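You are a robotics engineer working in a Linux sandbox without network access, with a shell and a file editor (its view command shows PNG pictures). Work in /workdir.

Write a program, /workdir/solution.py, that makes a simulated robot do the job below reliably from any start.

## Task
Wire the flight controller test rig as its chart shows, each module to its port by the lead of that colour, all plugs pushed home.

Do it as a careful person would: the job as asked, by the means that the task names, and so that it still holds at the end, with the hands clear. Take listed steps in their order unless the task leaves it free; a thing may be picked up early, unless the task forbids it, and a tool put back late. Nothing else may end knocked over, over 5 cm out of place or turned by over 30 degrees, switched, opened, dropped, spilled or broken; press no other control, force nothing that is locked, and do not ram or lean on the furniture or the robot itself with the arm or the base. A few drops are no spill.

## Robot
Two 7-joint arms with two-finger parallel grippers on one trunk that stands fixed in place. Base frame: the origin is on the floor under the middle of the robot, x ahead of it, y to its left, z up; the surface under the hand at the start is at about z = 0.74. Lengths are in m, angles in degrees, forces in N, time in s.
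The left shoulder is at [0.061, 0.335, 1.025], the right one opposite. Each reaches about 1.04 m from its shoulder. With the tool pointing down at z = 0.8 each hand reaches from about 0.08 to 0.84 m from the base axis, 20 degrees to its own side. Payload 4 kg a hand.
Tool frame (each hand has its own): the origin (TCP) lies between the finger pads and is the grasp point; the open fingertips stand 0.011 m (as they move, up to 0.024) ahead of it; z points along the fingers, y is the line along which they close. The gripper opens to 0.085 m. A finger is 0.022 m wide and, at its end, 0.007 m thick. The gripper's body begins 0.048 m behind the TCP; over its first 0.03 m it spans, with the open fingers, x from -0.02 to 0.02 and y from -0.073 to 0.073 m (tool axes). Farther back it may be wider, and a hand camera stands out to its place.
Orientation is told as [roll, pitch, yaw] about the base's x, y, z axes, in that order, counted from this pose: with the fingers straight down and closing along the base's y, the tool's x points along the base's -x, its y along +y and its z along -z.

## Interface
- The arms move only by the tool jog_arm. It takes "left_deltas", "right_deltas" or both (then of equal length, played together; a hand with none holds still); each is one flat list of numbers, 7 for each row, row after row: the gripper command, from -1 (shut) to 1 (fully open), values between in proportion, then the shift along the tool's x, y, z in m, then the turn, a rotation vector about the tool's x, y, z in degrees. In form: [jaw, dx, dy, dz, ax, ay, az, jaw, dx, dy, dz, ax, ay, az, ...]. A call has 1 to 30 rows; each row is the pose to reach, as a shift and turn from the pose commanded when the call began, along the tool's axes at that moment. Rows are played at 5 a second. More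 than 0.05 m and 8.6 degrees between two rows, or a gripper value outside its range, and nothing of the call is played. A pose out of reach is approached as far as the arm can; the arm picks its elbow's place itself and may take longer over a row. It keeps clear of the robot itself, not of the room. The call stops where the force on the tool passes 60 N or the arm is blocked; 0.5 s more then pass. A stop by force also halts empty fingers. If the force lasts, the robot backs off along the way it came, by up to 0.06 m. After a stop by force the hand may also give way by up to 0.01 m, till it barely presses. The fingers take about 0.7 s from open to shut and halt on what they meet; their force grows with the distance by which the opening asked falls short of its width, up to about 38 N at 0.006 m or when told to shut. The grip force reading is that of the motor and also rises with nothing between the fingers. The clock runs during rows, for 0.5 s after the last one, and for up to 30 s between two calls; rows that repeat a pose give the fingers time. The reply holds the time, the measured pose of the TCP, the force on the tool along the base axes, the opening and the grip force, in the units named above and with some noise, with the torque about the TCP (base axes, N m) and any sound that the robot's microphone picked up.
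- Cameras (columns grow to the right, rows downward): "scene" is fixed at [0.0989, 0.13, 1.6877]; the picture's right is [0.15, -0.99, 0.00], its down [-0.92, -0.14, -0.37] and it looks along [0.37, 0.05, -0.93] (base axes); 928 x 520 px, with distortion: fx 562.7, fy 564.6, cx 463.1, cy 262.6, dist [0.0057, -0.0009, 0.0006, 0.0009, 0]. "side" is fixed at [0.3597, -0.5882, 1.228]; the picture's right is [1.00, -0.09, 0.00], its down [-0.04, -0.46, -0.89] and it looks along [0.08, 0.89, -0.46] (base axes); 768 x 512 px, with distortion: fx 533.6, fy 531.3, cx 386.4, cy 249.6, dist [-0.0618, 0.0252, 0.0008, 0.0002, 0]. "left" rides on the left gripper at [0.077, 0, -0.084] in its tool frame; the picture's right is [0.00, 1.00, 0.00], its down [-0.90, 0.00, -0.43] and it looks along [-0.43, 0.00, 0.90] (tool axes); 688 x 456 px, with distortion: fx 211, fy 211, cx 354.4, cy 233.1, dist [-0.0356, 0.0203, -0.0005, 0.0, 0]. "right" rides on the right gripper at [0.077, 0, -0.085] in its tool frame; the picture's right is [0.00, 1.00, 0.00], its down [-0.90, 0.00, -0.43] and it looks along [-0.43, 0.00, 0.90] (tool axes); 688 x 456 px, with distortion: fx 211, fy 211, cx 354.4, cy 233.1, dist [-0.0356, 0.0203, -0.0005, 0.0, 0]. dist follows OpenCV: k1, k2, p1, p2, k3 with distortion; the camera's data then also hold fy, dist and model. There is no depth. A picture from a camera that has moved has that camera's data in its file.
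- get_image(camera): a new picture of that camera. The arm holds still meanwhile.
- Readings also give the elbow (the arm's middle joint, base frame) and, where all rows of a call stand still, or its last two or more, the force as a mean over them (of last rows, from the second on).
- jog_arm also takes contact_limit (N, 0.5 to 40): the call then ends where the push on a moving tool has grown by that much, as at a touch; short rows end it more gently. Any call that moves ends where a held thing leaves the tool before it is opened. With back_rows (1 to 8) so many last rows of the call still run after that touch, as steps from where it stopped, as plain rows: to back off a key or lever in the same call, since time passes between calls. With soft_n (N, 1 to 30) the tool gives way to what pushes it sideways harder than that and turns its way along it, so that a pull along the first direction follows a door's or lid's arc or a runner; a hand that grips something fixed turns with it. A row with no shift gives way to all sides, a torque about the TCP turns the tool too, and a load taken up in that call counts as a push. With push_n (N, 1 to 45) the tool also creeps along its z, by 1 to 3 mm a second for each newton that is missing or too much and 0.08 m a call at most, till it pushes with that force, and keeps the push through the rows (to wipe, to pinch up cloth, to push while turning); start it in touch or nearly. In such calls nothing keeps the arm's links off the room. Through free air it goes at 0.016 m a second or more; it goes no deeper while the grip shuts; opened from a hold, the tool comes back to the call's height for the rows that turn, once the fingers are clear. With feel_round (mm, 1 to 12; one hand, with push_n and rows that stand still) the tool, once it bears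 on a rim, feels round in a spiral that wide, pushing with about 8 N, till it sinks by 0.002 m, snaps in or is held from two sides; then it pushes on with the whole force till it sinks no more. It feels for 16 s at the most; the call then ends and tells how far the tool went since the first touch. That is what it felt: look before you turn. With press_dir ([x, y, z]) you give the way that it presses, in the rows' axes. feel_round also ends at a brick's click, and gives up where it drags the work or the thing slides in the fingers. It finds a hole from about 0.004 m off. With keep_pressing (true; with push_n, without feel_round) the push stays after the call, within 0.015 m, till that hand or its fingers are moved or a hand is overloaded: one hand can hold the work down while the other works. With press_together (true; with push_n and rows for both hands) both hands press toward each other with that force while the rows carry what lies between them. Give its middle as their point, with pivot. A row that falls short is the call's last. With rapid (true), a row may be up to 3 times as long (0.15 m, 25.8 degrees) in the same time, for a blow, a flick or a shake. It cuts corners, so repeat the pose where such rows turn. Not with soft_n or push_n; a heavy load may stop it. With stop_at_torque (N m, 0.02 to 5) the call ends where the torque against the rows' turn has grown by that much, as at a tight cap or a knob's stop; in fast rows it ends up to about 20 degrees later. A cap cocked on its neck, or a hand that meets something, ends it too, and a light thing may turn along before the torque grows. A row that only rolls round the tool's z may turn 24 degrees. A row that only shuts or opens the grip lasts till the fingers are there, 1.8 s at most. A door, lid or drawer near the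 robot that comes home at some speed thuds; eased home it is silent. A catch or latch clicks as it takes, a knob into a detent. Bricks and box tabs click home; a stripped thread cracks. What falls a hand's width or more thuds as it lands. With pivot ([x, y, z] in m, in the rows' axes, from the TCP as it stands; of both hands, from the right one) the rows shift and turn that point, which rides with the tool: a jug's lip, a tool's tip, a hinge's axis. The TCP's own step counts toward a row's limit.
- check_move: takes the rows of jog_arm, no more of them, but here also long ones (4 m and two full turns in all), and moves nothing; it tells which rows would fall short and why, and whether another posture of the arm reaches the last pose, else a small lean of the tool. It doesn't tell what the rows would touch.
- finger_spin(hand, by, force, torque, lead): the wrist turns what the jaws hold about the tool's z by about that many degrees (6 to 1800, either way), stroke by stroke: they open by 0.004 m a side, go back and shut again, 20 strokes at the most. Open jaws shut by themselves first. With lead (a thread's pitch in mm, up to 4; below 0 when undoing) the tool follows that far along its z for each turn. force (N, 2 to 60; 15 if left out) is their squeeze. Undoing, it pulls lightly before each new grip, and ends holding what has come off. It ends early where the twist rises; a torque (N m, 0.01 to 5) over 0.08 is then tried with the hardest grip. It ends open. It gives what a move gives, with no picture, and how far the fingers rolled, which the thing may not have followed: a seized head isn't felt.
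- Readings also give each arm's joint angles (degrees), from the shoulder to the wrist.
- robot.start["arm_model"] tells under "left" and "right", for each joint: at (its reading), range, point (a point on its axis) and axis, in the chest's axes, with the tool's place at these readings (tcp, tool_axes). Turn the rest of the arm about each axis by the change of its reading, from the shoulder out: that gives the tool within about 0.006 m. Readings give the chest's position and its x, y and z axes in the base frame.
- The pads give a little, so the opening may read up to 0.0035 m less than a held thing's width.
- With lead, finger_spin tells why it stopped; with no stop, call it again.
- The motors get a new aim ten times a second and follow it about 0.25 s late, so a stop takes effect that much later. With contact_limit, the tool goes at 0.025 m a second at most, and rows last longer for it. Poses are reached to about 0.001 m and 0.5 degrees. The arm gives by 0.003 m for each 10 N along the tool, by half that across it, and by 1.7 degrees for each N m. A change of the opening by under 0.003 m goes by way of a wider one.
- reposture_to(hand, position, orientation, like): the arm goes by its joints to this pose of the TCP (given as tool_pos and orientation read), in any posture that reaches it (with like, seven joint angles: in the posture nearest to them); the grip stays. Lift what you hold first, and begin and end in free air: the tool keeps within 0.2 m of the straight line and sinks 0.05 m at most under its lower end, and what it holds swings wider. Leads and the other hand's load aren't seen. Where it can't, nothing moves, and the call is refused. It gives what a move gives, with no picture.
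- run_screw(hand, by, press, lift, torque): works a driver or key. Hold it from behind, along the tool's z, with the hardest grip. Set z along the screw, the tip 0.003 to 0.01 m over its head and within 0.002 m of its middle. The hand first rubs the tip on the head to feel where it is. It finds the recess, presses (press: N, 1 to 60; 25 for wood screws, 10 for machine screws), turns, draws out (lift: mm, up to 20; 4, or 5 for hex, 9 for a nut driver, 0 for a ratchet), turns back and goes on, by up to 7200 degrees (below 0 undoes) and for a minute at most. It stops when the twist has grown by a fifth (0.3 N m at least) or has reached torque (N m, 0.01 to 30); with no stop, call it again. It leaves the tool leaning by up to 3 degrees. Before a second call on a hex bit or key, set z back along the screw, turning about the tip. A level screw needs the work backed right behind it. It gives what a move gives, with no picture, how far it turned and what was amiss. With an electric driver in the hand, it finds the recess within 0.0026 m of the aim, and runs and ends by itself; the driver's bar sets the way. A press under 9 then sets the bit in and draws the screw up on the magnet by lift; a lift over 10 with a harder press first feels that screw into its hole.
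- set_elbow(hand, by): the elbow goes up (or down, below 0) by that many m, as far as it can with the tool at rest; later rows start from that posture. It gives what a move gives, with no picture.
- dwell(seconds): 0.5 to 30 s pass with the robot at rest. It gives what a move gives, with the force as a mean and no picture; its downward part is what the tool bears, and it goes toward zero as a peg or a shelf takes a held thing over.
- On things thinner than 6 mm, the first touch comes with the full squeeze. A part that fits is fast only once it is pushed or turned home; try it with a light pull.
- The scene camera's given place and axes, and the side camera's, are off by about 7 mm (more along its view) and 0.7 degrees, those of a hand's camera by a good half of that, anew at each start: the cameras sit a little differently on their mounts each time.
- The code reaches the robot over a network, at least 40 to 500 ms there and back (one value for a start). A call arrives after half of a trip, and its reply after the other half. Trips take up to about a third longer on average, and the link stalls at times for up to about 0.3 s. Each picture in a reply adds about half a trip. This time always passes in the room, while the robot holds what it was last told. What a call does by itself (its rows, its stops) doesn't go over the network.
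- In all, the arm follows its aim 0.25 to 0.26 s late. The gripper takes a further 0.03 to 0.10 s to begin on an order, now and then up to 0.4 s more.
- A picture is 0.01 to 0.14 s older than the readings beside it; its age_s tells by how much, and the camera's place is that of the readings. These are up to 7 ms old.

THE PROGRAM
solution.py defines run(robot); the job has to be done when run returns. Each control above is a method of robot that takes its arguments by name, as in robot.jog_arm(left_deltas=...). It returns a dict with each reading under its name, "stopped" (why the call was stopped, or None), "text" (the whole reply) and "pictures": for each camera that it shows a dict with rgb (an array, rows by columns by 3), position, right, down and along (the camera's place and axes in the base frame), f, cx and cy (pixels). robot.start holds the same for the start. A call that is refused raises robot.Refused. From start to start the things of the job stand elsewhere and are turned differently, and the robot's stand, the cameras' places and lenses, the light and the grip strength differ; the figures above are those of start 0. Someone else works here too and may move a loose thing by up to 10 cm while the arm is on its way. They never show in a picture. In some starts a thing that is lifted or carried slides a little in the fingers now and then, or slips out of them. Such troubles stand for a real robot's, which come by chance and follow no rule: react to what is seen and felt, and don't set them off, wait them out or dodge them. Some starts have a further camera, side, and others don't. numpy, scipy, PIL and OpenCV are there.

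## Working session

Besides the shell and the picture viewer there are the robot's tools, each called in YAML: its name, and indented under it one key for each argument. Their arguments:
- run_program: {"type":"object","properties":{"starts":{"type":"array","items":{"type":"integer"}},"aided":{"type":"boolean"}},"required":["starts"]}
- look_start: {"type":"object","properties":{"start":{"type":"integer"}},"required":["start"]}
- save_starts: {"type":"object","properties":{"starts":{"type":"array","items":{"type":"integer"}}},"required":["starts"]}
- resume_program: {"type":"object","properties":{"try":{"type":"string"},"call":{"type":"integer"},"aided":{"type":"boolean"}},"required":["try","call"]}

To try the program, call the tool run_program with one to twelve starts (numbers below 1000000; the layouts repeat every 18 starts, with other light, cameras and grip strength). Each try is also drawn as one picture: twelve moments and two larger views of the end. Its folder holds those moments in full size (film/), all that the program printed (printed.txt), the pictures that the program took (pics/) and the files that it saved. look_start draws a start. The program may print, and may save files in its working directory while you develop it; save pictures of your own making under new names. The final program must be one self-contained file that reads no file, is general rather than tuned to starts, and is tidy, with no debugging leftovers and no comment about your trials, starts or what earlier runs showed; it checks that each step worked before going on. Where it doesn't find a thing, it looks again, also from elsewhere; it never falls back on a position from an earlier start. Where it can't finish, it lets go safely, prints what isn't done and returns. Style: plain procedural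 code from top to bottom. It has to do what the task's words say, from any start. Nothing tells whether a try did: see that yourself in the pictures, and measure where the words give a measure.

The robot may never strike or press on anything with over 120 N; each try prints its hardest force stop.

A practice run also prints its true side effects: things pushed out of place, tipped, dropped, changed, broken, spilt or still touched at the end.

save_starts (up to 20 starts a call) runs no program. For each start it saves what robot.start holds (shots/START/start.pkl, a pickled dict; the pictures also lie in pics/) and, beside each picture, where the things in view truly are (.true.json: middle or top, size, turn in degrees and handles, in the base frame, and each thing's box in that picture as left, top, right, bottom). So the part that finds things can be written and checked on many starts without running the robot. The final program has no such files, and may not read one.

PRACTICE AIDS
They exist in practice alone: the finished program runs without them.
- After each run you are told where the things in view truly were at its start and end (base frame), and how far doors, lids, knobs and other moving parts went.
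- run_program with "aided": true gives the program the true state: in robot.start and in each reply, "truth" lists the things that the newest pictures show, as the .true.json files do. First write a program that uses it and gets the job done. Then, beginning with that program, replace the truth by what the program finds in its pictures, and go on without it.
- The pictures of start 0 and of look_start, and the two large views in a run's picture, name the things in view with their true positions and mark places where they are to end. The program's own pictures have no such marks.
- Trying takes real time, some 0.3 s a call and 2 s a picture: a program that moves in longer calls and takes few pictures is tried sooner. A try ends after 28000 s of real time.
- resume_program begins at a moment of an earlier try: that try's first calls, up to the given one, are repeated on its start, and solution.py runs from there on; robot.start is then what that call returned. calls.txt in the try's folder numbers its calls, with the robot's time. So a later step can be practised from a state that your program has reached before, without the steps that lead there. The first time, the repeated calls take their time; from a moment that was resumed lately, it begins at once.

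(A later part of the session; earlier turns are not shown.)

```bash
cd /workdir; cat src/b_camera.py src/c_rig.py src/e_survey.py src/x_run.py src/x_test.py src/z_dev.py
```

```text
# ---------------------------------------------------------------- geometry and cameras

def attitude(roll, pitch, yaw):
    """The tool's axes (columns) for an orientation as the robot tells it."""
    return Rotation.from_euler("xyz", [roll, pitch, yaw], degrees=True).as_matrix() @ DOWN


def orientation_of(axes):
    return Rotation.from_matrix(axes @ DOWN).as_euler("xyz", degrees=True)


def turn_z(angle):
    return Rotation.from_euler("z", angle, degrees=True).as_matrix()


def wrap(angle):
    return (np.asarray(angle) + 180.0) % 360.0 - 180.0


def make_view(picture, mount=np.zeros(6)):
    """A picture with its camera's place and axes, corrected by the mount's shift and turn."""
    axes = np.array([picture["right"], picture["down"], picture["along"]], float).T
    return {"rgb": picture["rgb"], "origin": np.array(picture["position"], float) + axes @ mount[:3],
            "axes": axes @ Rotation.from_rotvec(mount[3:]).as_matrix(),
            "f": np.array([picture["f"], picture.get("fy", picture["f"])], float),
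            "c": np.array([picture["cx"], picture["cy"]], float),
            "dist": np.array(picture.get("dist", np.zeros(5)), float)}


def project(view, points):
    """Pixels of points in the base frame; those far outside the lens's field go far off the picture."""
    cam = (np.asarray(points, float) - view["origin"]) @ view["axes"]
    depth = np.maximum(cam[..., 2], 1e-6)
    x, y = cam[..., 0] / depth, cam[..., 1] / depth
    k1, k2, p1, p2, k3 = view["dist"]
    r2 = x * x + y * y
    gain = 1 + r2 * (k1 + r2 * (k2 + r2 * k3))
    flat = np.stack([x * gain + 2 * p1 * x * y + p2 * (r2 + 2 * x * x),
                     y * gain + p1 * (r2 + 2 * y * y) + 2 * p2 * x * y], -1)
    return np.where((r2 < 4.5)[..., None], flat * view["f"] + view["c"], -1000.0)


def sample(image, pixels):
    """Picture values at a two-dimensional array of pixels, zero outside the picture."""
    pixels = pixels.astype(np.float32)
    return cv2.remap(image, pixels[..., 0], pixels[..., 1], cv2.INTER_LINEAR)


def plane_grid(centre, col_axis, row_axis, half_cols, half_rows, step):
    """Points of a rectangular patch about a centre, as rows by columns by 3."""
    cols = np.arange(-round(half_cols / step), round(half_cols / step) + 1) * step
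    rows = np.arange(-round(half_rows / step), round(half_rows / step) + 1) * step
    return centre + cols[None, :, None] * np.asarray(col_axis) + rows[:, None, None] * np.asarray(row_axis)


def from_rig(rig, points):
    """Base frame from the rig's frame; rig is x, y, z and yaw."""
    return np.asarray(points, float) @ turn_z(rig[3]).T + rig[:3]


def to_rig(rig, points):
    return (np.asarray(points, float) - rig[:3]) @ turn_z(rig[3])


# ---------------------------------------------------------------- finding the rig

def rig_features(rgb):
    """Blueness, greenness and brightness, which tell the rig's parts from the mat."""
    r, g, b = np.moveaxis(rgb.astype(np.float32), -1, 0)
    total = r + g + b + 30
    return np.dstack([2 * (b - r) / total, 3 * (g - (r + b) / 2) / total, total / 700])


def rig_template(step):
    """The rig's top with a margin of mat, rows along the rig's x and columns along its y."""
    grid = plane_grid(np.zeros(3), [0, 1, 0], [1, 0, 0], RIG_HALF + 0.01, RIG_DEPTH / 2, step)
    x, y = np.abs(grid[..., 0]), np.abs(grid[..., 1])
    picture = np.full(grid.shape, (95, 100, 108), np.uint8)
    picture[y < 0.114] = (50, 80, 150)
    picture[(y < 0.062) & (x < 0.016)] = (40, 115, 70)
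    for middle, colour in ((0.145, (175, 175, 172)), (0.195, (120, 165, 125)), (0.245, (175, 175, 172))):
        picture[np.abs(y - middle) < 0.021] = colour
    return rig_features(picture)


def find_rig(view):
    """The rig's rough place from its top in one picture, and how well that matched."""
    step, best = 0.003, (-1.0, None)
    template = rig_template(step)
    for yaw in np.arange(-21.0, 21.1, 1.5):
        axes = turn_z(yaw)
        grid = plane_grid(np.array([0.6, 0.15, TABLE_Z + RIG_HEIGHT]), axes[:, 1], axes[:, 0], 0.7, 0.33, step)
        flat = rig_features(sample(view["rgb"], project(view, grid)))
        _, score, _, (col, row) = cv2.minMaxLoc(cv2.matchTemplate(flat, template, cv2.TM_CCOEFF_NORMED))
        if score > best[0]:
            middle = grid[row + template.shape[0] // 2, col + template.shape[1] // 2] - axes[:, 0] * RIG_DEPTH / 2
            best = (score, np.array([middle[0], middle[1], TABLE_Z, yaw]))
    return best


def socket_point(rig, name):
    return from_rig(rig, [0.0, SOCKETS[name][0], SOCKET_HEIGHT])


def find_socket(view, rig, name, reach):
    """The pixel of a socket's dark mouth within reach of where it is expected, or None."""
    step, axes, kind = 0.00025, turn_z(rig[3]), SOCKETS[name][1]
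    width, height = SOCKET_MOUTH[kind]
    centre = socket_point(rig, name)
    corners = project(view, centre + np.array([np.zeros(3), axes[:, 1] * 0.001, UP * 0.001]))
    per_mm = np.linalg.svd(corners[1:] - corners[0], compute_uv=False)[1]
    if per_mm < 0.45:
        return None
    local = plane_grid(np.zeros(3), [0, 1, 0], [0, 0, 1], width / 2 + 0.0035, height / 2 + 0.0035, step)
    across, upward = np.abs(local[..., 1]) / (width / 2), np.abs(local[..., 2]) / (height / 2)
    mouth = np.maximum(across, upward) < 1 if kind == "usb" else np.hypot(across, upward) < 1
    template = cv2.GaussianBlur(1 - mouth.astype(np.float32), (0, 0), 0.0005 / per_mm / step)
    grid = plane_grid(centre, axes[:, 1], UP, width / 2 + 0.0035 + reach, height / 2 + 0.0035 + reach, step)
    patch = sample(view["rgb"][..., 1].astype(np.float32), project(view, grid))
    match = cv2.matchTemplate(patch, template, cv2.TM_CCOEFF_NORMED)
    _, score, _, (col, row) = cv2.minMaxLoc(match)
    if score < 0.85 or not (0 < row < match.shape[0] - 1 and 0 < col < match.shape[1] - 1):
        return None
    window = np.s_[row:row + template.shape[0], col:col + template.shape[1]]
    rim = np.median(patch[window][template > 0.95])
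    if rim < 25:
        return None
    near = cv2.dilate(mouth.astype(np.uint8), np.ones((13, 13), np.uint8))
    dark = np.clip((0.85 - patch[window] / rim) / 0.3, 0, 1) * near
    if dark.sum() < 0.4 * mouth.sum():
        return None
    return project(view, np.tensordot(dark, grid[window], 2) / dark.sum())


def fit_rig(pictures, rig, mount):
    """Fits the rig's place and the camera's mount to the sockets seen in pictures from several sides.

    Returns both, the number of sockets that agree, and their mean miss in pixels."""
    state, miss = np.r_[rig, mount], np.array([9.0])
    for reach, scale in ((0.012, 2.0), (0.006, 0.5), (0.003, 0.2)):
        seen = []
        for picture in pictures:
            view = make_view(picture, state[4:])
            found = {name: find_socket(view, state[:4], name, reach) for name in SOCKETS}
            found = {name: pixel for name, pixel in found.items() if pixel is not None}
            if found:
                points = [[0.0, SOCKETS[name][0], SOCKET_HEIGHT] for name in found]
                seen.append((picture, np.array(points), np.array(list(found.values()))))
        if not seen:
            return rig, mount, 0, 9.0

        def misfit(s):
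            parts = [project(make_view(picture, s[4:]), from_rig(s[:4], points)) - pixels
                     for picture, points, pixels in seen]
            return np.r_[np.vstack(parts).ravel(), s[4:7] * 30, s[7:] * 15, (s[2] - TABLE_Z) * 30]

        units = np.r_[[0.001] * 3, 0.2, [0.001] * 3, [0.005] * 3]
        state = least_squares(misfit, state, x_scale=units, loss="soft_l1", f_scale=scale).x
        fit = least_squares(misfit, state, x_scale=units, loss="cauchy", f_scale=scale)
        state, miss = fit.x, np.linalg.norm(fit.fun[:-7].reshape(-1, 2), axis=1)
    good = miss < 0.7
    return state[:4], state[4:], int(good.sum()), float(miss[good].mean()) if good.any() else 9.0




# ---------------------------------------------------------------- getting ready

def arm_at(job, joints, hand="left"):
    """A tool's place and axes at these joint angles, and a point on each joint's axis."""
    start = job["robot"].start
    model = start["arm_model"][hand]
    turn, shift, points = np.eye(3), np.array(start["chest position"], float), []
    for at, point, axis, angle in zip(model["at"], np.array(model["point"]), np.array(model["axis"]), joints):
        points.append(turn @ point + shift)
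        spin = Rotation.from_rotvec(axis * (angle - at), degrees=True).as_matrix()
        turn, shift = turn @ spin, shift + turn @ (point - spin @ point)
    return turn @ model["tcp"] + shift, turn @ np.array(model["tool_axes"]).T, points


def take_posture(job, goal, joints, hand="left"):
    """Takes an arm by its joints to a pose, in the posture nearest to these angles. Returns whether it got there."""
    try:
        note(job, job["robot"].reposture_to(hand=hand, position=goal[0].tolist(), orientation=orientation_of(goal[1]).tolist(),
                                            like=[float(angle) for angle in joints]))
    except job["robot"].Refused:
        return False
    return not job["reading"]["stopped"]


def take_joints(job, joints, hand="left"):
    return take_posture(job, arm_at(job, joints, hand)[:2], joints, hand)


def ease_arm(job):
    """Swings the elbow back to its working side, where the joints have most room; the hand ends where it was."""
    place, axes = pose(job)

    def strain(joints):
        at, at_axes, points = arm_at(job, joints)
        elbow, wrist = points[3] - points[1], points[5] - points[1]
        right = np.cross(wrist, UP)
        swing = np.degrees(np.arctan2(elbow @ right, elbow @ np.cross(right, wrist) / np.linalg.norm(wrist)))
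        wanted = np.interp(np.degrees(np.arctan2(wrist[1], wrist[0])), [-65, -25], [25, 42])
        return np.r_[(at - place) * 300, Rotation.from_matrix(at_axes.T @ axes).as_rotvec(degrees=True), swing - wanted]

    now = np.array(job["reading"]["left_joint angles"])
    if abs(strain(now)[-1]) > 10:
        seed = now if now[5] < 0 < now[1] else [*POSTURES[-1], WORKING_ROLL]
        take_posture(job, (place, axes), least_squares(strain, seed, max_nfev=40).x)


def move_over(job, goal):
    """Takes the hand up and across to over a pose, and eases the arm there. Returns whether it got there."""
    arrived = travel(job, [above(pose(job)), above(goal)], step=0.025)
    if arrived:
        ease_arm(job)
    return arrived


def make_room(job):
    """Parks the right hand and brings the left arm into a posture in which its wrist can turn far both ways."""
    rolls = np.linspace(job["reading"]["left_joint angles"][6], WORKING_ROLL, len(POSTURES) + 1)[1:]
    return take_joints(job, RIGHT_PARKED, "right") and all(take_joints(job, joints) for joints in np.c_[POSTURES, rolls])


def rig_pose(job, ahead, left, height, yaw=0.0, tilt=0.0):
    """A pose of the hand told in the rig's frame."""
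    return from_rig(job["rig"], [ahead, left, height]), hand_axes(job["rig"][3] + yaw, tilt)


def measure_rig(job):
    """Finds the rig from above, then measures it and the hand camera's mount on its sockets from nearby."""
    for left in (0.2, 0.05, 0.3):
        travel(job, [(np.array([0.40, left, 1.02]), hand_axes(0))])
        score, job["rig"] = find_rig(take_view(job))
        if score > 0.45:
            break
    else:
        return False
    pictures = []
    for looks in ([(-0.09, -0.05, 0.09, 0, 12)],
                  [(-0.06, -0.19, 0.07, 0, 18), (-0.065, -0.17, 0.07, -30, 5), (-0.06, -0.08, 0.07, 35, 18),
                   (-0.06, 0.08, 0.07, -30, 12), (-0.065, 0.16, 0.07, 25, 5)]):
        for look in looks:
            travel(job, [rig_pose(job, *look)], rest=3)
            pictures.append(take_picture(job))
        job["rig"], job["mount"], count, miss = fit_rig(pictures, job["rig"], job["mount"])
        print("rig", job["rig"].round(4), "mount", job["mount"].round(4), count, miss)  # dev
    return count >= 15 and miss < 0.35


# ---------------------------------------------------------------- the job

def wire_rig(job):
    """Plugs the leads in one after the other, looking afresh before every move."""
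    lost, misses, checks = [], 0, 0
    while True:
        if len(job["moved"]) > 36: return  # dev
        if (job["wired"] == set(SOCKETS) or any("pop" in line for line in job["heard"])) and checks < 8:
            checks += 1
            if not check_sockets(job):
                continue
        open_leads = [colour for colour in ORDER if not set(CHART[colour]) <= job["wired"]
                      and colour not in lost and job["moved"].count(colour) < 20]
        if not open_leads:
            return
        sheet, loose = survey(job, VIEWPOINTS[misses])
        print("state", set(job["wired"]), list(job["failed"]), loose)  # dev
        track_tangles(job, sheet)
        print("T tangles", job["hooked"], dict.fromkeys(job["pinned"], 1))  # dev
        move = choose_move(job, sheet, loose, open_leads)
        print("move", move)  # dev
        if move:
            job["moved"].append(move["colour"])
            make_move(job, sheet, loose, move)
        elif misses == len(VIEWPOINTS) - 1:
            lost.append(open_leads[0])
        misses = 0 if move else (misses + 1) % len(VIEWPOINTS)


def withdraw(job):
    """Puts down what the hand still holds and takes it clear of the leads."""
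    if job["held"]:
        lay_down(job, np.array([-0.12, to_rig(job["rig"], pose(job)[0])[1].clip(-0.24, 0.24), 0.0]))
        let_go(job)
    move_over(job, rig_pose(job, *VIEWPOINTS[0]))


def run(robot):
    job = {"robot": robot, "reading": robot.start, "opening": {"left": FULL_OPENING, "right": FULL_OPENING},
           "heard": [], "mount": np.zeros(6), "rig": None, "held": None, "wired": set(), "failed": [], "moved": [],
           "reseated": [], "hooked": list(permutations(CHART, 2)), "pinned": set()}
    if not make_room(job):
        print("Nothing is wired: the arms could not be brought into place.")
        return
    if not any(measure_rig(job) for _ in range(3)):
        print("Nothing is wired: the rig was not found.")
        return
    let_go(job)
    try:
        wire_rig(job)
    except robot.Refused as refusal:
        print("A move was refused:", refusal)
    withdraw(job)
    print("state", set(job["wired"]), list(job["failed"]), survey(job, VIEWPOINTS[0])[1])  # dev
    print("END", len(job["wired"]), len(job["moved"]))  # dev
    for colour, names in CHART.items():
        if not set(names) <= job["wired"]:
            print(f"Not done: the {colour} lead from {names[0]} to port {names[1]}.")


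def run(robot):
    global fits
    job = {"robot": robot, "reading": robot.start, "opening": {"left": FULL_OPENING, "right": FULL_OPENING},
           "heard": [], "mount": np.zeros(6), "rig": None, "held": None, "wired": set(), "failed": [], "moved": [],
           "reseated": [], "hooked": [], "pinned": set()}
    print("T room", make_room(job))
    measure_rig(job)
    let_go(job)
    true_fits = fits
    for colour, socket in (("green", "COMPASS"), ("green", "C"), ("blue", "VIDEO"), ("blue", "B")):
        sheet, loose = survey(job, VIEWPOINTS[0])
        print("state", set(job["wired"]), [], loose)
        plug = max(loose[colour], key=lambda p: p[1] * (1 if colour == "green" else -1))
        grip = min(find_grips(job, sheet, loose, colour, plug, "plug"), key=lambda g: g["cost"])
        if take_hold(job, loose, {"colour": colour, "grip": grip, "socket": socket, "spot": plug[:3]}):
            if socket in ("COMPASS", "VIDEO"):
                fits = lambda job, socket: within(job["held"]["width"], ON_FACES)
                print("T spoil", roll_over(job, socket))
                fits = true_fits
            if roll_over(job, socket) and plug_in(job, socket):
                job["wired"].add(socket)
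            elif still_held(job):
                lay_down(job, plug[:3])
        let_go(job)
    print("state", set(job["wired"]), [], survey(job, VIEWPOINTS[0])[1])
    print("END", len(job["wired"]))


import pickle as _pickle, time as _time, traceback as _tb
_LOG = []
_MODEL = {'left': {'at': [12.87, 9.65, 28.94, 92.46, -4.74, 79.1, -163.39], 'range': [[-175.0, 175.0], [-126.0, 126.0], [-175.0, 175.0], [2.0, 145.0], [-175.0, 175.0], [-117.0, 117.0], [-175.0, 175.0]], 'point': [[0.06, 0.33, -0.1284], [0.0612, 0.3352, 0.0], [0.097, 0.3336, 0.2074], [0.1331, 0.3196, 0.4143], [0.3309, 0.3721, 0.3744], [0.4307, 0.4017, 0.3544], [0.4307, 0.4015, 0.1869]], 'axis': [[0.0, 0.0, -1.0], [0.2227, 0.9749, 0.0], [0.1634, -0.0373, 0.9858], [-0.2702, 0.9594, 0.0811], [0.9409, 0.281, -0.189], [-0.2861, 0.9582, 0.0], [0.0001, 0.0, -1.0]], 'slides': [False, False, False, False, False, False, False], 'tcp': [0.4308, 0.4015, 0.0449], 'tool_axes': [[-1.0, -0.0003, -0.0001], [-0.0003, 1.0, 0.0], [0.0001, 0.0, -1.0]]}, 'right': {'at': [46.8, 19.18, 1.81, 73.02, -0.58, 87.75, 134.99], 'range': [[-175.0, 175.0], [-126.0, 126.0], [-175.0, 175.0], [2.0, 145.0], [-175.0, 175.0], [-117.0, 117.0], [-175.0, 175.0]], 'point': [[0.06, -0.33, -0.1284], [0.0639, -0.3337, 0.0], [0.1159, -0.2877, 0.1987], [0.1587, -0.2328, 0.3973], [0.3013, -0.0808, 0.3893], [0.3759, -0.0057, 0.3852], [0.3759, -0.0055, 0.2178]], 'axis': [[0.0, 0.0, 1.0], [-0.729, 0.6845, 0.0], [-0.2249, -0.2395, -0.9445], [-0.7082, 0.7059, -0.0104], [-0.7057, -0.7075, 0.0383], [-0.708, 0.7062, -0.0003], [-0.0009, -0.0005, 1.0]], 'slides': [False, False, False, False, False, False, False], 'tcp': [0.376, -0.0054, 0.0757], 'tool_axes': [[-1.0, -0.0012, -0.0009], [-0.0012, 1.0, 0.0005], [0.0009, 0.0005, -1.0]]}}
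class _Proxy:
    def __init__(self, robot):
        self._r = robot; self.start = robot.start; self.Refused = robot.Refused; self.n = 0
        if 'arm_model' not in self.start: self.start = dict(self.start, arm_model=_MODEL)
    def __getattr__(self, name):
        f = getattr(self._r, name)
        def call(**kw):
            self.n += 1
            try:
                r = f(**kw)
            except Exception as e:
                _LOG.append((self.n, name, kw, {'refused': str(e)})); print('REFUSED', name, str(e)[:300]); raise
            e = dict(r)
            if e.get('pictures'):
                e['pictures'] = {c: {k: (cv2.imencode('.png', v, [cv2.IMWRITE_PNG_COMPRESSION, 1])[1] if k == 'rgb' else v) for k, v in p.items()} for c, p in e['pictures'].items()}
            _LOG.append((self.n, name, kw, e))
            if r.get('truth'): self.truth = r['truth']
            return r
        return call
_run = run
_print = print
def print(*a, **k):
    _LOG.append((_P[0].n, 'print', a, None)); 
    if a and isinstance(a[0], str) and a[0] == 'END': _print('[%d]' % _P[0].n, *a, **k)
_P = [None]
def run(robot):
    _P[0] = _Proxy(robot); t = _time.time()
    np.set_printoptions(precision=4, suppress=True, linewidth=200)
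    try:
        _run(_P[0])
    except Exception:
        _print(_tb.format_exc())
    finally:
        _pickle.dump(_LOG, open('log.pkl', 'wb')); _print('real time', round(_time.time() - t))
```

```bash
cd /workdir; cat src/f_plugs.py src/g_grip.py
```

```text
# ---------------------------------------------------------------- finding the leads

def ramp(value, low, high):
    return np.clip((value - low) / (high - low), 0, 1)


def mat_colour(job, view):
    grid = plane_grid(np.array([-0.15, 0.0, 0.0]), [0, 1, 0], [1, 0, 0], 0.3, 0.13, 0.004)
    colours = sample(view["rgb"], project(view, from_rig(job["rig"], grid))).reshape(-1, 3).astype(np.float32)
    level = colours.sum(1)
    return np.maximum(np.median(colours[level >= 0.6 * np.percentile(level, 95)], axis=0), 1)


def colour_masks(rgb, grey):
    """How surely each pixel has each lead's hue, how surely it has none, and its brightness against the mat's."""
    r, g, b = np.moveaxis(rgb.astype(np.float32) / grey, -1, 0)
    warm, leafy, total = r - (g + b) / 2, 0.866 * (g - b), r + g + b
    hue = (np.degrees(np.arctan2(leafy, warm)) + 60) % 360 - 60
    strength = ramp(np.hypot(warm, leafy) / (total + 0.15), 0.07, 0.2)
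    return {colour: strength * ((hue >= low) & (hue < high)) for colour, (low, high) in HUES.items()}, 1 - strength, total / 3


def flatten(job, view, centre, half, step):
    """A part of a picture laid flat at the height of a lying plug's axis, with a mask for each lead, in the rig's frame."""
    grid = plane_grid(np.array([*centre, BODY[2]]), [0, 1, 0], [1, 0, 0], half[1], half[0], step)
    eye = to_rig(job["rig"], view["origin"])
    rgb = sample(view["rgb"], project(view, from_rig(job["rig"], grid)))
    masks, plain, level = colour_masks(rgb, mat_colour(job, view))
    floor = eye + (grid - eye) * eye[2] / (eye[2] - BODY[2])
    known = (rgb.max(-1) > 0) & (grid[..., 0] < -0.003) & (floor[..., 0] > TABLE[0]) & (floor[..., 1] > TABLE[1])
    for name in job["wired"]:
        corners = CORNERS * BODY + [-BODY[0], SOCKETS[name][0], SOCKET_HEIGHT]
        known &= outside_of(corners, eye, grid[..., :2].reshape(-1, 2)).reshape(known.shape) > 0.003
    on_mat = known & (floor[..., 0] > MAT[0] + 0.003) & (floor[..., 1] > MAT[1] + 0.003) & (floor[..., 1] < MAT[2] - 0.003)
    bare = (on_mat & (plain > 0.9) & (level > 0.3)).astype(np.float32)
    weight = bare
    for _ in range(3):
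        spread = (0, 0), 0.009 / step
        ground = (cv2.GaussianBlur(level * weight, *spread) + 1e-4) / (cv2.GaussianBlur(weight, *spread) + 1e-4)
        weight = bare * (level < 1.08 * ground)
    masks["white"] = ramp(level / ground, 1.12, 1.36) * plain ** 3 * on_mat
    return {"xy": grid[..., :2], "eye": eye, "step": step, "known": known, "on_mat": on_mat,
            "masks": {colour: (mask * known).astype(np.float32) for colour, mask in masks.items()}}


def other_masks(sheet, colour):
    return np.max([mask for other, mask in sheet["masks"].items() if other != colour], axis=0)


def in_plug_frame(plug, xy):
    """Distances of points along and across a plug; plug is x, y and heading of its body's middle."""
    local = (xy - plug[:2]) @ turn_z(plug[2])[:2, :2]
    return local[..., 0], local[..., 1]


def outside_of(corners, eye, xy):
    """How far points lie outside the outline that a convex solid casts on the flattened picture."""
    flat = eye[:2] + (corners[:, :2] - eye[:2]) * ((eye[2] - BODY[2]) / (eye[2] - corners[:, 2:]))
    hull = flat[cv2.convexHull((flat * 1000).astype(np.float32), returnPoints=False)[:, 0]]
    edges = np.roll(hull, -1, axis=0) - hull
    normals = edges[:, ::-1] * [1, -1] / (np.linalg.norm(edges, axis=1, keepdims=True) + 1e-9)
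    return (normals @ xy.T - (normals * hull).sum(1)[:, None]).max(0)


def plug_misfit(state, eye, xy, mask, hidden, blur):
    """Where a colour mask differs from a lying plug; state is the plug and by how much the mask is swollen."""
    corners = (CORNERS * BODY) @ turn_z(state[2]).T + [state[0], state[1], BODY[2]]
    along, across = in_plug_frame(state, xy)
    back = -BODY[0] - along
    body = outside_of(corners, eye, xy) - state[3]
    top = outside_of(corners[CORNERS[:, 2] > 0], eye, xy) - state[3]
    tail = np.maximum(np.abs(across) - np.interp(back, [0, 0.009, 0.011], [0.0032, 0.0024, 0.0012]), np.abs(back - 0.007) - 0.011)
    wedge = np.maximum(np.abs(across) - np.interp(back, [0, 0.009, 0.02], [0.004, 0.004, 0.007]), -back)
    least = ramp(-np.minimum(top, tail), -blur, blur)
    whole = ramp(-np.minimum(body, tail), -blur, blur)
    most = ramp(-np.minimum(body, wedge), -blur, blur)
    missing = 0.7 * np.maximum(least - mask, 0) + 0.3 * np.maximum(whole - mask, 0)
    return missing * (1 - 0.6 * hidden) + np.maximum(mask - most, 0) * ramp(-body, -0.009, -0.004)


def fit_plug(sheet, colour, centre, headings):
    """The plug that best explains a colour mask near a place: x, y, heading and the share of its area that disagrees."""
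    near = (np.linalg.norm(sheet["xy"] - centre, axis=-1) < 0.031) & sheet["on_mat" if colour == "white" else "known"]
    if near.sum() * sheet["step"] ** 2 < 0.001:
        return np.array([*centre, 0.0, 9.0])
    data = (sheet["eye"], sheet["xy"][near], sheet["masks"][colour][near], other_masks(sheet, colour)[near], 1.5 * sheet["step"])
    starts = sorted(([*centre, heading, 0.0] for heading in headings), key=lambda s: (plug_misfit(np.array(s), *data) ** 2).sum())
    units = np.array([0.001, 0.001, 4.0, 0.0005])
    fits = [least_squares(lambda s, s0=start: np.r_[plug_misfit(s0 + (s - 100) * units, *data), 2 * (s[3] - 100)],
                          np.full(4, 100.0), diff_step=0.001, xtol=1e-5, ftol=1e-3, max_nfev=15) for start in starts[:2]]
    best = int(np.argmin([fit.cost for fit in fits]))
    state = starts[best] + (fits[best].x - 100) * units
    return np.array([state[0], state[1], wrap(state[2]), 2 * fits[best].cost * sheet["step"] ** 2 / (4 * BODY[0] * BODY[1])])


def find_plugs(sheet, colour, count):
    """What looks like plugs of one colour on the table, the surest first: place, heading and misfit."""
    thick = cv2.GaussianBlur(sheet["masks"][colour], (0, 0), 0.0045 / sheet["step"])
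    found = []
    for _ in range(4):
        peak = np.unravel_index(thick.argmax(), thick.shape)
        if thick[peak] < 0.55 or sum(plug[3] < 0.15 for plug in found) >= count:
            break
        blob = (np.linalg.norm(sheet["xy"] - sheet["xy"][peak], axis=-1) < 0.016) & (thick > 0.8 * thick[peak])
        plug = fit_plug(sheet, colour, sheet["xy"][blob].mean(0), np.arange(-180, 180, 20))
        along, across = in_plug_frame(plug, sheet["xy"])
        thick[blob | ((np.abs(along) < 0.021) & (np.abs(across) < 0.011))] = 0
        if all(np.linalg.norm(plug[:2] - other[:2]) > 0.011 for other in found):
            found.append(plug)
    return sorted(found, key=lambda plug: plug[3])[:count]


def look_up(sheet, field, xy):
    """The values of a map of the sheet at these places."""
    cells = np.rint((xy - sheet["xy"][0, 0]) / sheet["step"]).astype(int)
    return field[np.clip(cells[..., 0], 0, field.shape[0] - 1), np.clip(cells[..., 1], 0, field.shape[1] - 1)]


def draw(sheet, outlines):
    """A map of the sheet that marks what lies within these outlines."""
    marked = np.zeros(sheet["known"].shape, np.uint8)
    for outline in outlines:
        cells = np.rint((np.array(outline) - sheet["xy"][0, 0]) / sheet["step"]).astype(np.int32)
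        cv2.fillPoly(marked, [np.ascontiguousarray(cells[:, ::-1])], 1)
    return marked > 0


def distance_to(sheet, marked):
    return np.minimum(cv2.distanceTransform((~marked).astype(np.uint8), cv2.DIST_L2, 5), 1e4) * sheet["step"]


def plug_outline(plug):
    corners = np.array([[0.014, 0.007], [0.024, 0.0], [0.014, -0.007], [-0.014, -0.007], [-0.028, 0.0], [-0.014, 0.007]])
    return plug[:2] + corners @ turn_z(plug[2])[:2, :2].T


def cable_points(sheet, colour):
    """Places along a lead where its cable runs straight and alone, each with the cable's heading."""
    step = sheet["step"]
    smooth = cv2.GaussianBlur(sheet["masks"][colour], (0, 0), 0.0015 / step)
    along_x, along_y = np.gradient(smooth)
    xx, xy, yy = (cv2.GaussianBlur(term, (0, 0), 0.005 / step) for term in (along_x ** 2, along_x * along_y, along_y ** 2))
    heading = np.degrees(np.arctan2(-2 * xy, yy - xx)) / 2
    ridge = smooth * (np.hypot(2 * xy, xx - yy) > 0.75 * (xx + yy)) * (cv2.GaussianBlur(smooth, (0, 0), 0.008 / step) < 0.26)
    points = []
    while ridge.max() > 0.35 and len(points) < 30:
        peak = np.unravel_index(ridge.argmax(), ridge.shape)
        points.append(np.array([*sheet["xy"][peak], heading[peak], 0.0]))
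        ridge[np.linalg.norm(sheet["xy"] - sheet["xy"][peak], axis=-1) < 0.014] = 0
    return points


def survey(job, viewpoint):
    """Looks at the mat from above and returns its flattened picture and the loose plugs of each lead."""
    goal = within_reach(rig_pose(job, *viewpoint))
    if not move_over(job, goal):
        travel(job, [above(pose(job), viewpoint[2])])
        take_posture(job, goal, [*POSTURES[-1], WORKING_ROLL])
    sheet = flatten(job, take_view(job), (-0.16, -0.03), (0.16, 0.38), 0.001)
    return sheet, {colour: find_plugs(sheet, colour, len(set(names) - job["wired"])) for colour, names in CHART.items()}


def looks_home(job, view, colour, socket):
    """Whether a picture from above shows a plug of this colour in a socket, standing out no farther than it should."""
    grid = plane_grid(np.array([-0.028, SOCKETS[socket][0], SOCKET_HEIGHT + BODY[2]]), [0, 1, 0], [1, 0, 0], 0.018, 0.012, 0.0005)
    rgb = sample(view["rgb"], project(view, from_rig(job["rig"], grid))).astype(np.float32)
    back, aside = -grid[:, 0, 0], np.abs(grid[0, :, 1] - SOCKETS[socket][0])
    top = np.median(rgb[back < 0.024][:, aside < 0.004], axis=(0, 1))
    ground = np.median(rgb[back > 0.026][:, aside > 0.008], axis=(0, 1))
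    masks, plain, level = colour_masks(top[None], np.maximum(ground, 1))
    if not (plain * level > 1.25 if colour == "white" else masks[colour] > 0.5):
        print("home", socket, -1)  # dev
        return False
    likeness = ramp((rgb - ground) @ (top - ground) / np.sum((top - ground) ** 2), 0.3, 0.7)
    width = likeness[:, aside < 0.011].sum(1)
    length = back.min() + np.ptp(back) * ramp(width / max(width[back < 0.024].mean(), 1), 0.55, 0.85).mean()
    print("home", socket, round(length, 4))  # dev
    return length < 0.0305


# ---------------------------------------------------------------- choosing a grip

def fixed_things(job):
    """Points on the rig's face, the wall and the plugs that are home, in the base frame."""
    face = plane_grid(np.array([0.0, 0.0, 0.046]), [0, 1, 0], UP, RIG_HALF, 0.03, 0.006)
    wall = plane_grid(np.array([-0.15, WALL, 0.36]), [1, 0, 0], UP, 0.27, 0.36, 0.015)
    plugs = [CORNERS * BODY + [-BODY[0] - back, SOCKETS[name][0], SOCKET_HEIGHT] for name in job["wired"] for back in (0, 0.01)]
    return from_rig(job["rig"], np.vstack([face.reshape(-1, 3), wall.reshape(-1, 3), *plugs]))


def clearance(things, goal):
    """How far the hand, opened for a plug, stays from these points."""
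    x, y, z = ((things - goal[0]) @ goal[1]).T
    behind = FINGER_LENGTH - z
    ahead, camera, side = (np.interp(behind, OUTLINE[:, 0], column) for column in OUTLINE.T[1:])
    return np.max([-x - ahead, x - camera, np.abs(y) - side, -behind], axis=0).min()


def reach_margin(goal):
    """How far a pose near the table lies within the ring that the left arm reaches."""
    span = np.linalg.norm((goal[0] - WRIST_LENGTH * goal[1][:, 2])[:2] - SHOULDER)
    return min(span - 0.245, 0.72 - span)


def roll_margin(job, xy, heading):
    """About how far the wrist can still turn when the hand has this heading at places in the rig's frame."""
    x, y = np.moveaxis(xy @ turn_z(job["rig"][3])[:2, :2].T + job["rig"][:2] - SHOULDER, -1, 0)
    return 175 - np.abs(85 - 70 * np.hypot(x, y) + 1.1 * np.degrees(np.arctan2(y, x)) - job["rig"][3] - heading)


def grip_pose(job, plug, grip):
    """The hand's pose about a lying plug, with the fingertips just over the height of a lying cable."""
    axes = hand_axes(job["rig"][3] + plug[2] + grip["turn"], grip["tilt"], grip["lean"])
    tips = np.array([*plug[:2], 0.004 + FINGER_HALF * abs(np.sin(np.radians(grip["tilt"])))])
    return from_rig(job["rig"], tips + grip["along"] * turn_z(plug[2])[:, 0]) - FINGER_LENGTH * axes[:, 2], axes


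def can_plug_in(grip):
    return grip["kind"] != "cable" and grip["turn"] == 0 and -0.008 < grip["along"] < -0.003 and grip["tilt"] > -7


def find_grips(job, sheet, loose, colour, target, kind):
    """The grips on a lying plug or cable that the arm reaches and that hit nothing fixed, with costs for what is in their way."""
    things, cables = fixed_things(job), other_masks(sheet, colour)
    neighbours = draw(sheet, [plug_outline(other) for other in sum(loose.values(), [])
                              if kind == "cable" or np.linalg.norm(other[:2] - target[:2]) > 0.009])
    lengthwise, crosswise = turn_z(target[2]).T[:2, :2]
    turn = 0 if abs(target[2]) < 160 and roll_margin(job, target[:2], target[2]) > 20 else 180
    shifts = ((-0.0035, 0.0), (-0.007, 0.4), (0.004, 1.0), (-0.014, 1.5), (0.013, 1.5)) if kind == "plug" else ((0.0, 0.0),)
    slants = ((7, 0), (0, 0), (14, 0), (-6, 0), (21, 0), (-14, 0), (7, 8), (0, 8), (7, -8)) if kind == "plug" else ((0, 0),)
    grips = []
    for along, along_cost in shifts:
        patch = plane_grid(target[:2] + along * lengthwise, lengthwise, crosswise, 0.012, 0.021, 0.001)
        cable, block = look_up(sheet, cables, patch), look_up(sheet, neighbours, patch)
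        clutter = (12 * ramp(block.sum(), 0, 25) + (3 if kind == "plug" else 12) * ramp(cable.sum(), 10, 90)
                   + 8 * ramp(cable[17:26].sum(), 4, 20))
        for tilt, lean in slants:
            grip = {"kind": kind, "target": target, "turn": turn, "along": along, "tilt": tilt, "lean": lean}
            goal = grip_pose(job, target, grip)
            room, reach = clearance(things, goal), reach_margin(goal)
            if room > 0.002 and reach > 0:
                tight = 2 * ramp(-room, -0.009, -0.002) + 2 * ramp(-reach, -0.025, 0.0)
                grips.append({**grip, "cost": float(clutter + along_cost + tight + 0.03 * abs(tilt - 6) + 0.05 * abs(lean))})
    return grips


def socket_grip(socket):
    """The grip that takes a plug out of its socket."""
    return {"kind": "socket", "socket": socket, "target": np.array([-BODY[0], SOCKETS[socket][0], 0.0, 0.0]),
            "turn": 0, "along": -0.007, "tilt": 7, "lean": 0, "cost": 0.0}


def choose_grips(job, sheet, loose, colour, to_socket):
    """The best ways to take a lead: by each loose plug, by its plug that is home, else by its cable close to a plug."""
    failed = [place for other, place in job["failed"] if other == colour]

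    def cheapest(grips):
        for grip in grips:
            setbacks = sum(np.linalg.norm(place - grip["target"][:2]) < 0.03 for place in failed)
            nearest = min((np.linalg.norm(plug[:2] - grip["target"][:2]) for plug in loose[colour]), default=0.0)
            grip["cost"] += 4.5 * setbacks + {"plug": 5 * (to_socket and not can_plug_in(grip)) + 2 * len(failed),
                                              "socket": 9, "cable": 12 + 30 * nearest + len(failed)}[grip["kind"]]
        return sorted(grips, key=lambda grip: grip["cost"])[:1]

    grips = [grip for plug in loose[colour] if plug[3] < WORST_MISFIT
             for grip in cheapest(find_grips(job, sheet, loose, colour, plug, "plug"))]
    home = [name for name in CHART[colour] if name in job["wired"]]
    if home:
        return grips + cheapest([socket_grip(home[0])])
    if all(grip["cost"] > 12 for grip in grips):
        grips += cheapest([grip for point in cable_points(sheet, colour) for grip in find_grips(job, sheet, loose, colour, point, "cable")])
    return grips
```

```bash
cd /workdir; cat src/h_plan.py; cat dv.py; ls runs | tail -5; ls runs/020* 
```

```text
# ---------------------------------------------------------------- planning the next move

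def home_of(socket):
    return np.array([-BODY[0], SOCKETS[socket][0]])


def heading_of(direction):
    return np.degrees(np.arctan2(direction[..., 1], direction[..., 0]))


def distance(one, other):
    return np.linalg.norm(one - other, axis=-1)


def sockets_of(colour, side):
    """A lead's two sockets: for side 1 the left one first, for side -1 the right one."""
    return sorted(CHART[colour], key=lambda name: -side * SOCKETS[name][0])


def middle_of(sheet, colour, plug):
    return np.vstack([plug[:2], sheet["xy"][sheet["masks"][colour] > 0.5]]).mean(0)


def side_of(job, sheet, loose, colour, grip):
    """1 if a grip takes a lead's left end, -1 for its right one; and where the other end is.

    A lead has a lasting bend in its middle, and that stays on the robot's side only as long as the ends keep their sides."""
    home = [name for name in CHART[colour] if name in job["wired"] and name != grip.get("socket")]
    if home:
        return 1 if home[0] == sockets_of(colour, -1)[0] else -1, home_of(home[0])
    middle = middle_of(sheet, colour, grip["target"])
    ends = [plug[:2] for plug in loose[colour]] + [home_of(name) for name in CHART[colour] if name in job["wired"]]
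    ends.sort(key=lambda end: distance(end, grip["target"][:2]))
    chord = [*ends[0], heading_of(ends[1] - ends[0])] if len(ends) == 2 else grip["target"]
    bulge = -in_plug_frame(np.array(chord), middle)[1]
    if grip["kind"] == "socket":
        bulge -= 0.015 if grip["socket"] == sockets_of(colour, 1)[0] else -0.015
    side = 1 if bulge > 0 else -1
    return side, ends[1] if len(ends) == 2 else grip["target"][:2] - 0.02 * side * turn_z(grip["target"][2])[:2, 1]


def bend_of(one, other, side):
    """Where a lead's bend comes to lie between its end of this side and its other end."""
    span = side * (one - other)
    width = np.maximum(np.linalg.norm(span, axis=-1, keepdims=True), 1e-6)
    return (one + other) / 2 + span[..., ::-1] * [-1, 1] / width * np.sqrt(np.maximum(LEG ** 2 - width ** 2 / 4, 0))


def loop_outline(colour):
    """The part of the mat that a lead covers once both its plugs are home."""
    right, left = sorted(SOCKETS[name][0] for name in CHART[colour])
    depth, middle = bend_of(*map(home_of, sockets_of(colour, 1)), 1)
    return [(0, left), (-0.06, left), (depth, middle + 0.015), (depth, middle - 0.015), (-0.06, right), (0, right)]


def along_line(sheet, field, start, end):
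    """A map's values at points spread along straight lines."""
    return look_up(sheet, field, start[..., None, :] + (end - start)[..., None, :] * np.linspace(0.1, 1, 9)[:, None])


def cables_of(sheet, colours):
    """A map of where these leads lie, without the specks of false colour where two others cross."""
    marked = cv2.GaussianBlur(sum((sheet["masks"][colour] for colour in colours), np.zeros(sheet["known"].shape)), (0, 0), 1.5) > 0.3
    _, labels, sizes, _ = cv2.connectedComponentsWithStats(marked.astype(np.uint8))
    return marked & (sizes[labels, cv2.CC_STAT_AREA] > 150)


def track_tangles(job, sheet):
    """Notes which leads have crossed ever since the start, and which lie under the one that was last plugged in."""
    cables = {colour: cables_of(sheet, [colour]) for colour in CHART}
    near = {colour: distance_to(sheet, cable) < 0.003 for colour, cable in cables.items()}
    job["hooked"] = [(one, other) for one, other in job["hooked"] if (near[one] & cables[other]).sum() > 10]
    if job["moved"] and set(CHART[job["moved"][-1]]) <= job["wired"]:
        loop = distance_to(sheet, ~draw(sheet, [loop_outline(job["moved"][-1])])) > 0.005
        job["pinned"] |= {colour for colour, cable in cables.items() if (cable & loop).sum() > 150}


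def cost_maps(job, sheet, loose, colour, reserved):
    """What it costs at each place to have a lead's plug lie, land, stay, pass or be dragged, its bend sweep by and its cable lie.

    The reserved leads go in before this one: it should neither cover them nor lie where their loops will come.
    Passing a plug over a lead that may be hooked into this one would wind the two together."""
    x, y = np.moveaxis(sheet["xy"], -1, 0)
    others = [other for other in CHART if other != colour and not set(CHART[other]) <= job["wired"]]
    any_cable = distance_to(sheet, other_masks(sheet, colour) > 0.4)
    hooked = [other for other in others if (colour, other) in job["hooked"]]
    loose_cable, earlier_cable, hooked_cable = (distance_to(sheet, cables_of(sheet, colours)) for colours in (others, reserved, hooked))
    loose_plug = distance_to(sheet, draw(sheet, [plug_outline(plug) for other in others for plug in loose[other]]))
    loops = draw(sheet, [loop_outline(other) for other in reserved])
    from_loops = distance_to(sheet, loops) - distance_to(sheet, ~loops)
    span = distance(from_rig(job["rig"], np.dstack([x, y, 0 * x]))[..., :2], SHOULDER)
    right_end = MAT[1] if colour == "white" else TABLE[1]
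    crowded = 5 * ramp(-any_cable, -0.028, -0.008) ** 2 + 8 * ramp(-loose_plug, -0.04, -0.015) ** 2
    awkward = (5 * ramp(x, -0.08, -0.03) + 6 * ramp(y, 0.24, 0.28) + 18 * ramp(-x, 0.235, 0.285)
               + 10 * ramp(right_end - y, -0.045, -0.01) + 10 * ramp(-span, -0.28, -0.22) + 10 * ramp(span, 0.69, 0.76))
    return {"lie": crowded + awkward, "land": cv2.GaussianBlur(crowded + awkward, (0, 0), 0.012 / sheet["step"]),
            "stay": 15 * ramp(-from_loops, -0.04, -0.02) + 4 * ramp(-from_loops, -0.09, -0.04) + 60 * np.maximum(-from_loops, 0),
            "drag": 12 * ramp(-loose_cable, -0.03, -0.01) + 2 * ramp(-any_cable, -0.02, -0.005),
            "sweep": 12 * ramp(-loose_plug, -0.03, -0.005) + 6 * ramp(-loose_cable, -0.015, -0.005),
            "cable": ((30 if reserved else 12) * ramp(-loose_plug, -0.025, -0.005) + 4 * ramp(-loose_cable, -0.015, -0.005)
                      + 3 * (from_loops < 0) + 10 * ramp(y, WALL - 0.02, WALL + 0.02) + 10 * ramp(x, -0.03, 0.0)
                      + 3 * ramp(right_end - y, 0.0, 0.03)),
            "cover": 15 * ramp(-earlier_cable, -0.02, -0.005), "pass": 8 * ramp(-hooked_cable, -0.02, -0.012)}


def lying_cost(sheet, maps, held, other, side):
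    """The cost of a lead's cable when its held plug ends at one place and its other plug lies at another."""
    bend = bend_of(held, other, side)
    cable = sum(along_line(sheet, maps["cable"], end, bend).mean(-1) for end in (held, other))
    return cable + 20 * ramp(side * (other - held)[..., 1], -0.045, -0.015)


def sweeping_cost(sheet, maps, bend, end, last_bend):
    """The cost of what a lead's bend and the leg to this end sweep over on their way to the bend's last place."""
    return np.maximum(*(along_line(sheet, maps["sweep"], start, last_bend).max(-1) for start in (bend, (bend + end) / 2)))


def carry(sheet, maps, held, other, side, targets):
    """Where a lead's other plug ends, and what it costs, if the held one is carried low to each of the targets."""
    apart = distance(targets, other)
    dragged = np.maximum(apart - TAUT, 0)
    after = other + (targets - other) * (dragged / np.maximum(apart, 1e-6))[..., None]
    drag = along_line(sheet, maps["drag"], other, after).max(-1) * ramp(dragged, 0, 0.03) + 8 * dragged
    stirred = (look_up(sheet, maps["lie"], after) + 0.5) * ramp(apart, 0.1, TAUT) * (1 + ramp(dragged, 0, 0.05))
    pushed = 15 * np.maximum(bend_of(held, other, side)[..., 0] - bend_of(targets, after, side)[..., 0] - 0.03, 0)
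    wound = along_line(sheet, maps["pass"], held, targets)[..., 1:].max(-1)
    return after, 1 + lying_cost(sheet, maps, targets, after, side) + drag + stirred + pushed + wound + distance(targets, held)


def free_spots(sheet, maps, held):
    """The places to which a plug can be taken from where it is, and what it costs to have it lie there."""
    spots = plane_grid(np.array([-0.165, -0.06]), [0, 1], [1, 0], 0.31, 0.09, 0.01).reshape(-1, 2)
    cost = look_up(sheet, maps["lie"], spots) + 100 * (distance(spots, held) < 0.04)
    kept = cost <= max(8, np.median(cost))
    return spots[kept], cost[kept]


def lying_pose(spot, other, side):
    """A spot with the heading in which a lead's plug lies at ease there."""
    return np.array([*spot, np.clip(heading_of(0.85 * spot + 0.15 * other - bend_of(spot, other, side)), -90, 90)])


def refuge(sheet, maps, held, other, side):
    """The best spot for a held plug that leaves its lead's other plug where it is, and the cost of that."""
    spots, cost = free_spots(sheet, maps, held)
    cost = cost + carry(sheet, maps, held, other, side, spots)[1] + 1000 * (distance(spots, other) > 0.26)
    return lying_pose(spots[cost.argmin()], other, side), cost.min()


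def plan_clearing(sheet, maps, held, other, side):
    """The first of at most two low carries that take both plugs of a lead out of the reserved loops."""
    def in_the_way(one, two, side):
        bend = bend_of(one, two, side)
        return 12 * distance(one, two) + sum(look_up(sheet, maps["stay"], end) + along_line(sheet, maps["cover"], end, bend).mean(-1)
                                             for end in (one, two))

    spots, lie = free_spots(sheet, maps, held)
    after, first = carry(sheet, maps, held, other, side, spots)
    cost = first + lie + in_the_way(spots, after, side)
    kept = np.argsort(cost)[:150]
    last, second = carry(sheet, maps, after[kept, None], spots[kept, None], -side, spots)
    cost[kept] = np.minimum(cost[kept], (first + lie)[kept] + (second + lie + in_the_way(spots, last, -side)).min(1))
    best = cost.argmin()
    return {"spot": lying_pose(spots[best], after[best], side), "cost": cost[best], "present": in_the_way(held, other, side)}


def plan_wiring(job, sheet, maps, colour, held, other, side):
    """The ways to put a free lead's first plug in: a low carry, at once or after a step towards the socket, or a lift-out.

    A lift-out leaves a kink behind the held plug, so it is kept for leads that are caught or would catch others."""
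    socket, next_socket = sockets_of(colour, side)
    home, next_home = home_of(socket), home_of(next_socket)
    last_bend = bend_of(home, next_home, side)
    snarled = (sweeping_cost(sheet, maps, bend_of(held, other, side), other, last_bend) + 10 * (distance(held, other) < 0.03)
               + 15 * (colour in job["pinned"]))
    spots, lie = free_spots(sheet, maps, held)
    after, first = carry(sheet, maps, held, other, side, spots)
    staged = first + lie + carry(sheet, maps, after, spots, -side, next_home)[1] + 3 + distance(spots, home) / 0.03
    heading, apart = heading_of(spots - [-0.06, home[1]]), distance(spots, home)
    landed = (look_up(sheet, maps["land"], spots) + lying_cost(sheet, maps, home, spots, side)
              + sweeping_cost(sheet, maps, bend_of(home, spots, side), spots, last_bend)
              + 4 * ramp(-apart, -0.19, -0.13) + 1000 * (apart > 0.26) + 8 * ramp(side * (spots - home)[:, 1], -0.11, 0.0)
              + 3 * ramp(np.abs(heading), 115, 160) + 4 * ramp(-roll_margin(job, spots, heading), -45, -20))
    step, landing, spot = staged.argmin(), spots[landed.argmin()], refuge(sheet, maps, held, other, side)[0]
    return [{"spot": lying_pose(spots[step], after[step], side), "cost": staged[step] + snarled},
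            {"socket": socket, "spot": spot, "cost": carry(sheet, maps, held, other, side, home)[1] + snarled},
            {"socket": socket, "spot": spot, "landing": landing, "late_spot": refuge(sheet, maps, home, landing, side)[0],
             "cost": landed.min() + (12 if SOCKETS[socket][1] == "usb" else 7)}]


def plan_moves(job, sheet, loose, colour, reserved):
    """The moves that can be made with a lead: into a socket, or out of the way if loops are reserved.

    Each names a spot at which the held plug is laid down if it does not go in."""
    maps, moves = cost_maps(job, sheet, loose, colour, reserved), []
    for grip in choose_grips(job, sheet, loose, colour, not reserved):
        held, (side, other) = grip["target"][:2], side_of(job, sheet, loose, colour, grip)
        socket, next_socket = sockets_of(colour, side)
        spot, cost = refuge(sheet, maps, held, other, side)
        if reserved:
            plans = [plan_clearing(sheet, maps, held, other, side)]
        elif not can_plug_in(grip):
            plans = [{"spot": spot, "cost": cost + 5}]
        elif grip["kind"] == "socket":
            plans = plan_wiring(job, sheet, maps, colour, held, other, side)[-1:]
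            plans[0]["cost"] = 0.0
        elif next_socket in job["wired"]:
            plans = [{"socket": socket, "spot": spot, "cost": 0.0}]
        else:
            plans = plan_wiring(job, sheet, maps, colour, held, other, side)
        moves += [{"colour": colour, "grip": grip, "socket": None, "landing": None, **plan, "cost": float(plan["cost"] + grip["cost"])}
                  for plan in plans]
    return moves


def choose_move(job, sheet, loose, open_leads):
    """The next move: loose leads are taken out from where the first open lead's loop will lie, then that lead is plugged in."""
    room = distance_to(sheet, draw(sheet, [loop_outline(open_leads[0])]))
    moves = [move for rank, other in enumerate(open_leads)
             if rank and job["moved"].count(other) < 5 and not job["wired"] & set(CHART[other])
             and any(look_up(sheet, room, plug[:2]) < 0.025 for plug in loose[other])
             for move in plan_moves(job, sheet, loose, other, open_leads[:rank]) if move["cost"] < move["present"] - 1]
    return min(moves or plan_moves(job, sheet, loose, open_leads[0], []), key=lambda move: move["cost"], default=None)
import pickle,glob,time,sys,os
def _load():
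    files=sorted(f for f in glob.glob('/workdir/src/[a-w]_*.py'))
    return ''.join(open(f).read() for f in files)
exec(_load())
np.set_printoptions(precision=4,suppress=True,linewidth=200)
def load(run):
    L=pickle.load(open(f'/workdir/runs/{run}/log.pkl','rb'))
    pics=[];rig=mount=None;last=None
    for n,name,kw,e in L:
        if name=='print':
            if kw and isinstance(kw[0],str) and kw[0]=='rig': rig,mount=kw[1],kw[3]
        elif e.get('pictures'):
            for c,p in e['pictures'].items():
                p=dict(p); p['rgb']=cv2.imdecode(p['rgb'],1); p['n']=n; p['truth']=e.get('truth'); p['last']=last; p['cam']=c; pics.append(p)
        elif 'left_tool_pos' in e: last=e
    return L,pics,rig,mount
def ortho(view,rig,step=0.001,z=0.0065):
    g=plane_grid(from_rig(rig,[-0.15,0,z]),-turn_z(rig[3])[:,1],-turn_z(rig[3])[:,0],0.38,0.2,step)
    return sample(view['rgb'],project(view,g))
def save(name,im): cv2.imwrite('/workdir/tmp/'+name,np.ascontiguousarray(im[...,::-1]) if im.ndim==3 else im)
def tile(ims,n):
    ims=list(ims)+[np.zeros_like(ims[0])]*(-len(ims)%n)
    return np.vstack([np.hstack(ims[i:i+n]) for i in range(0,len(ims),n)])
SET=['008_start0','007_start1','008_start2','007_start3']+[f'008_start{i}' for i in range(4,10)]
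018_start68
018_start70
019_start56
020_start11
020_start16
runs/020_start11:
calls.txt
film.png
log.pkl
printed.txt
solution.py

runs/020_start16:
calls.txt
film.png
log.pkl
printed.txt
solution.py
```

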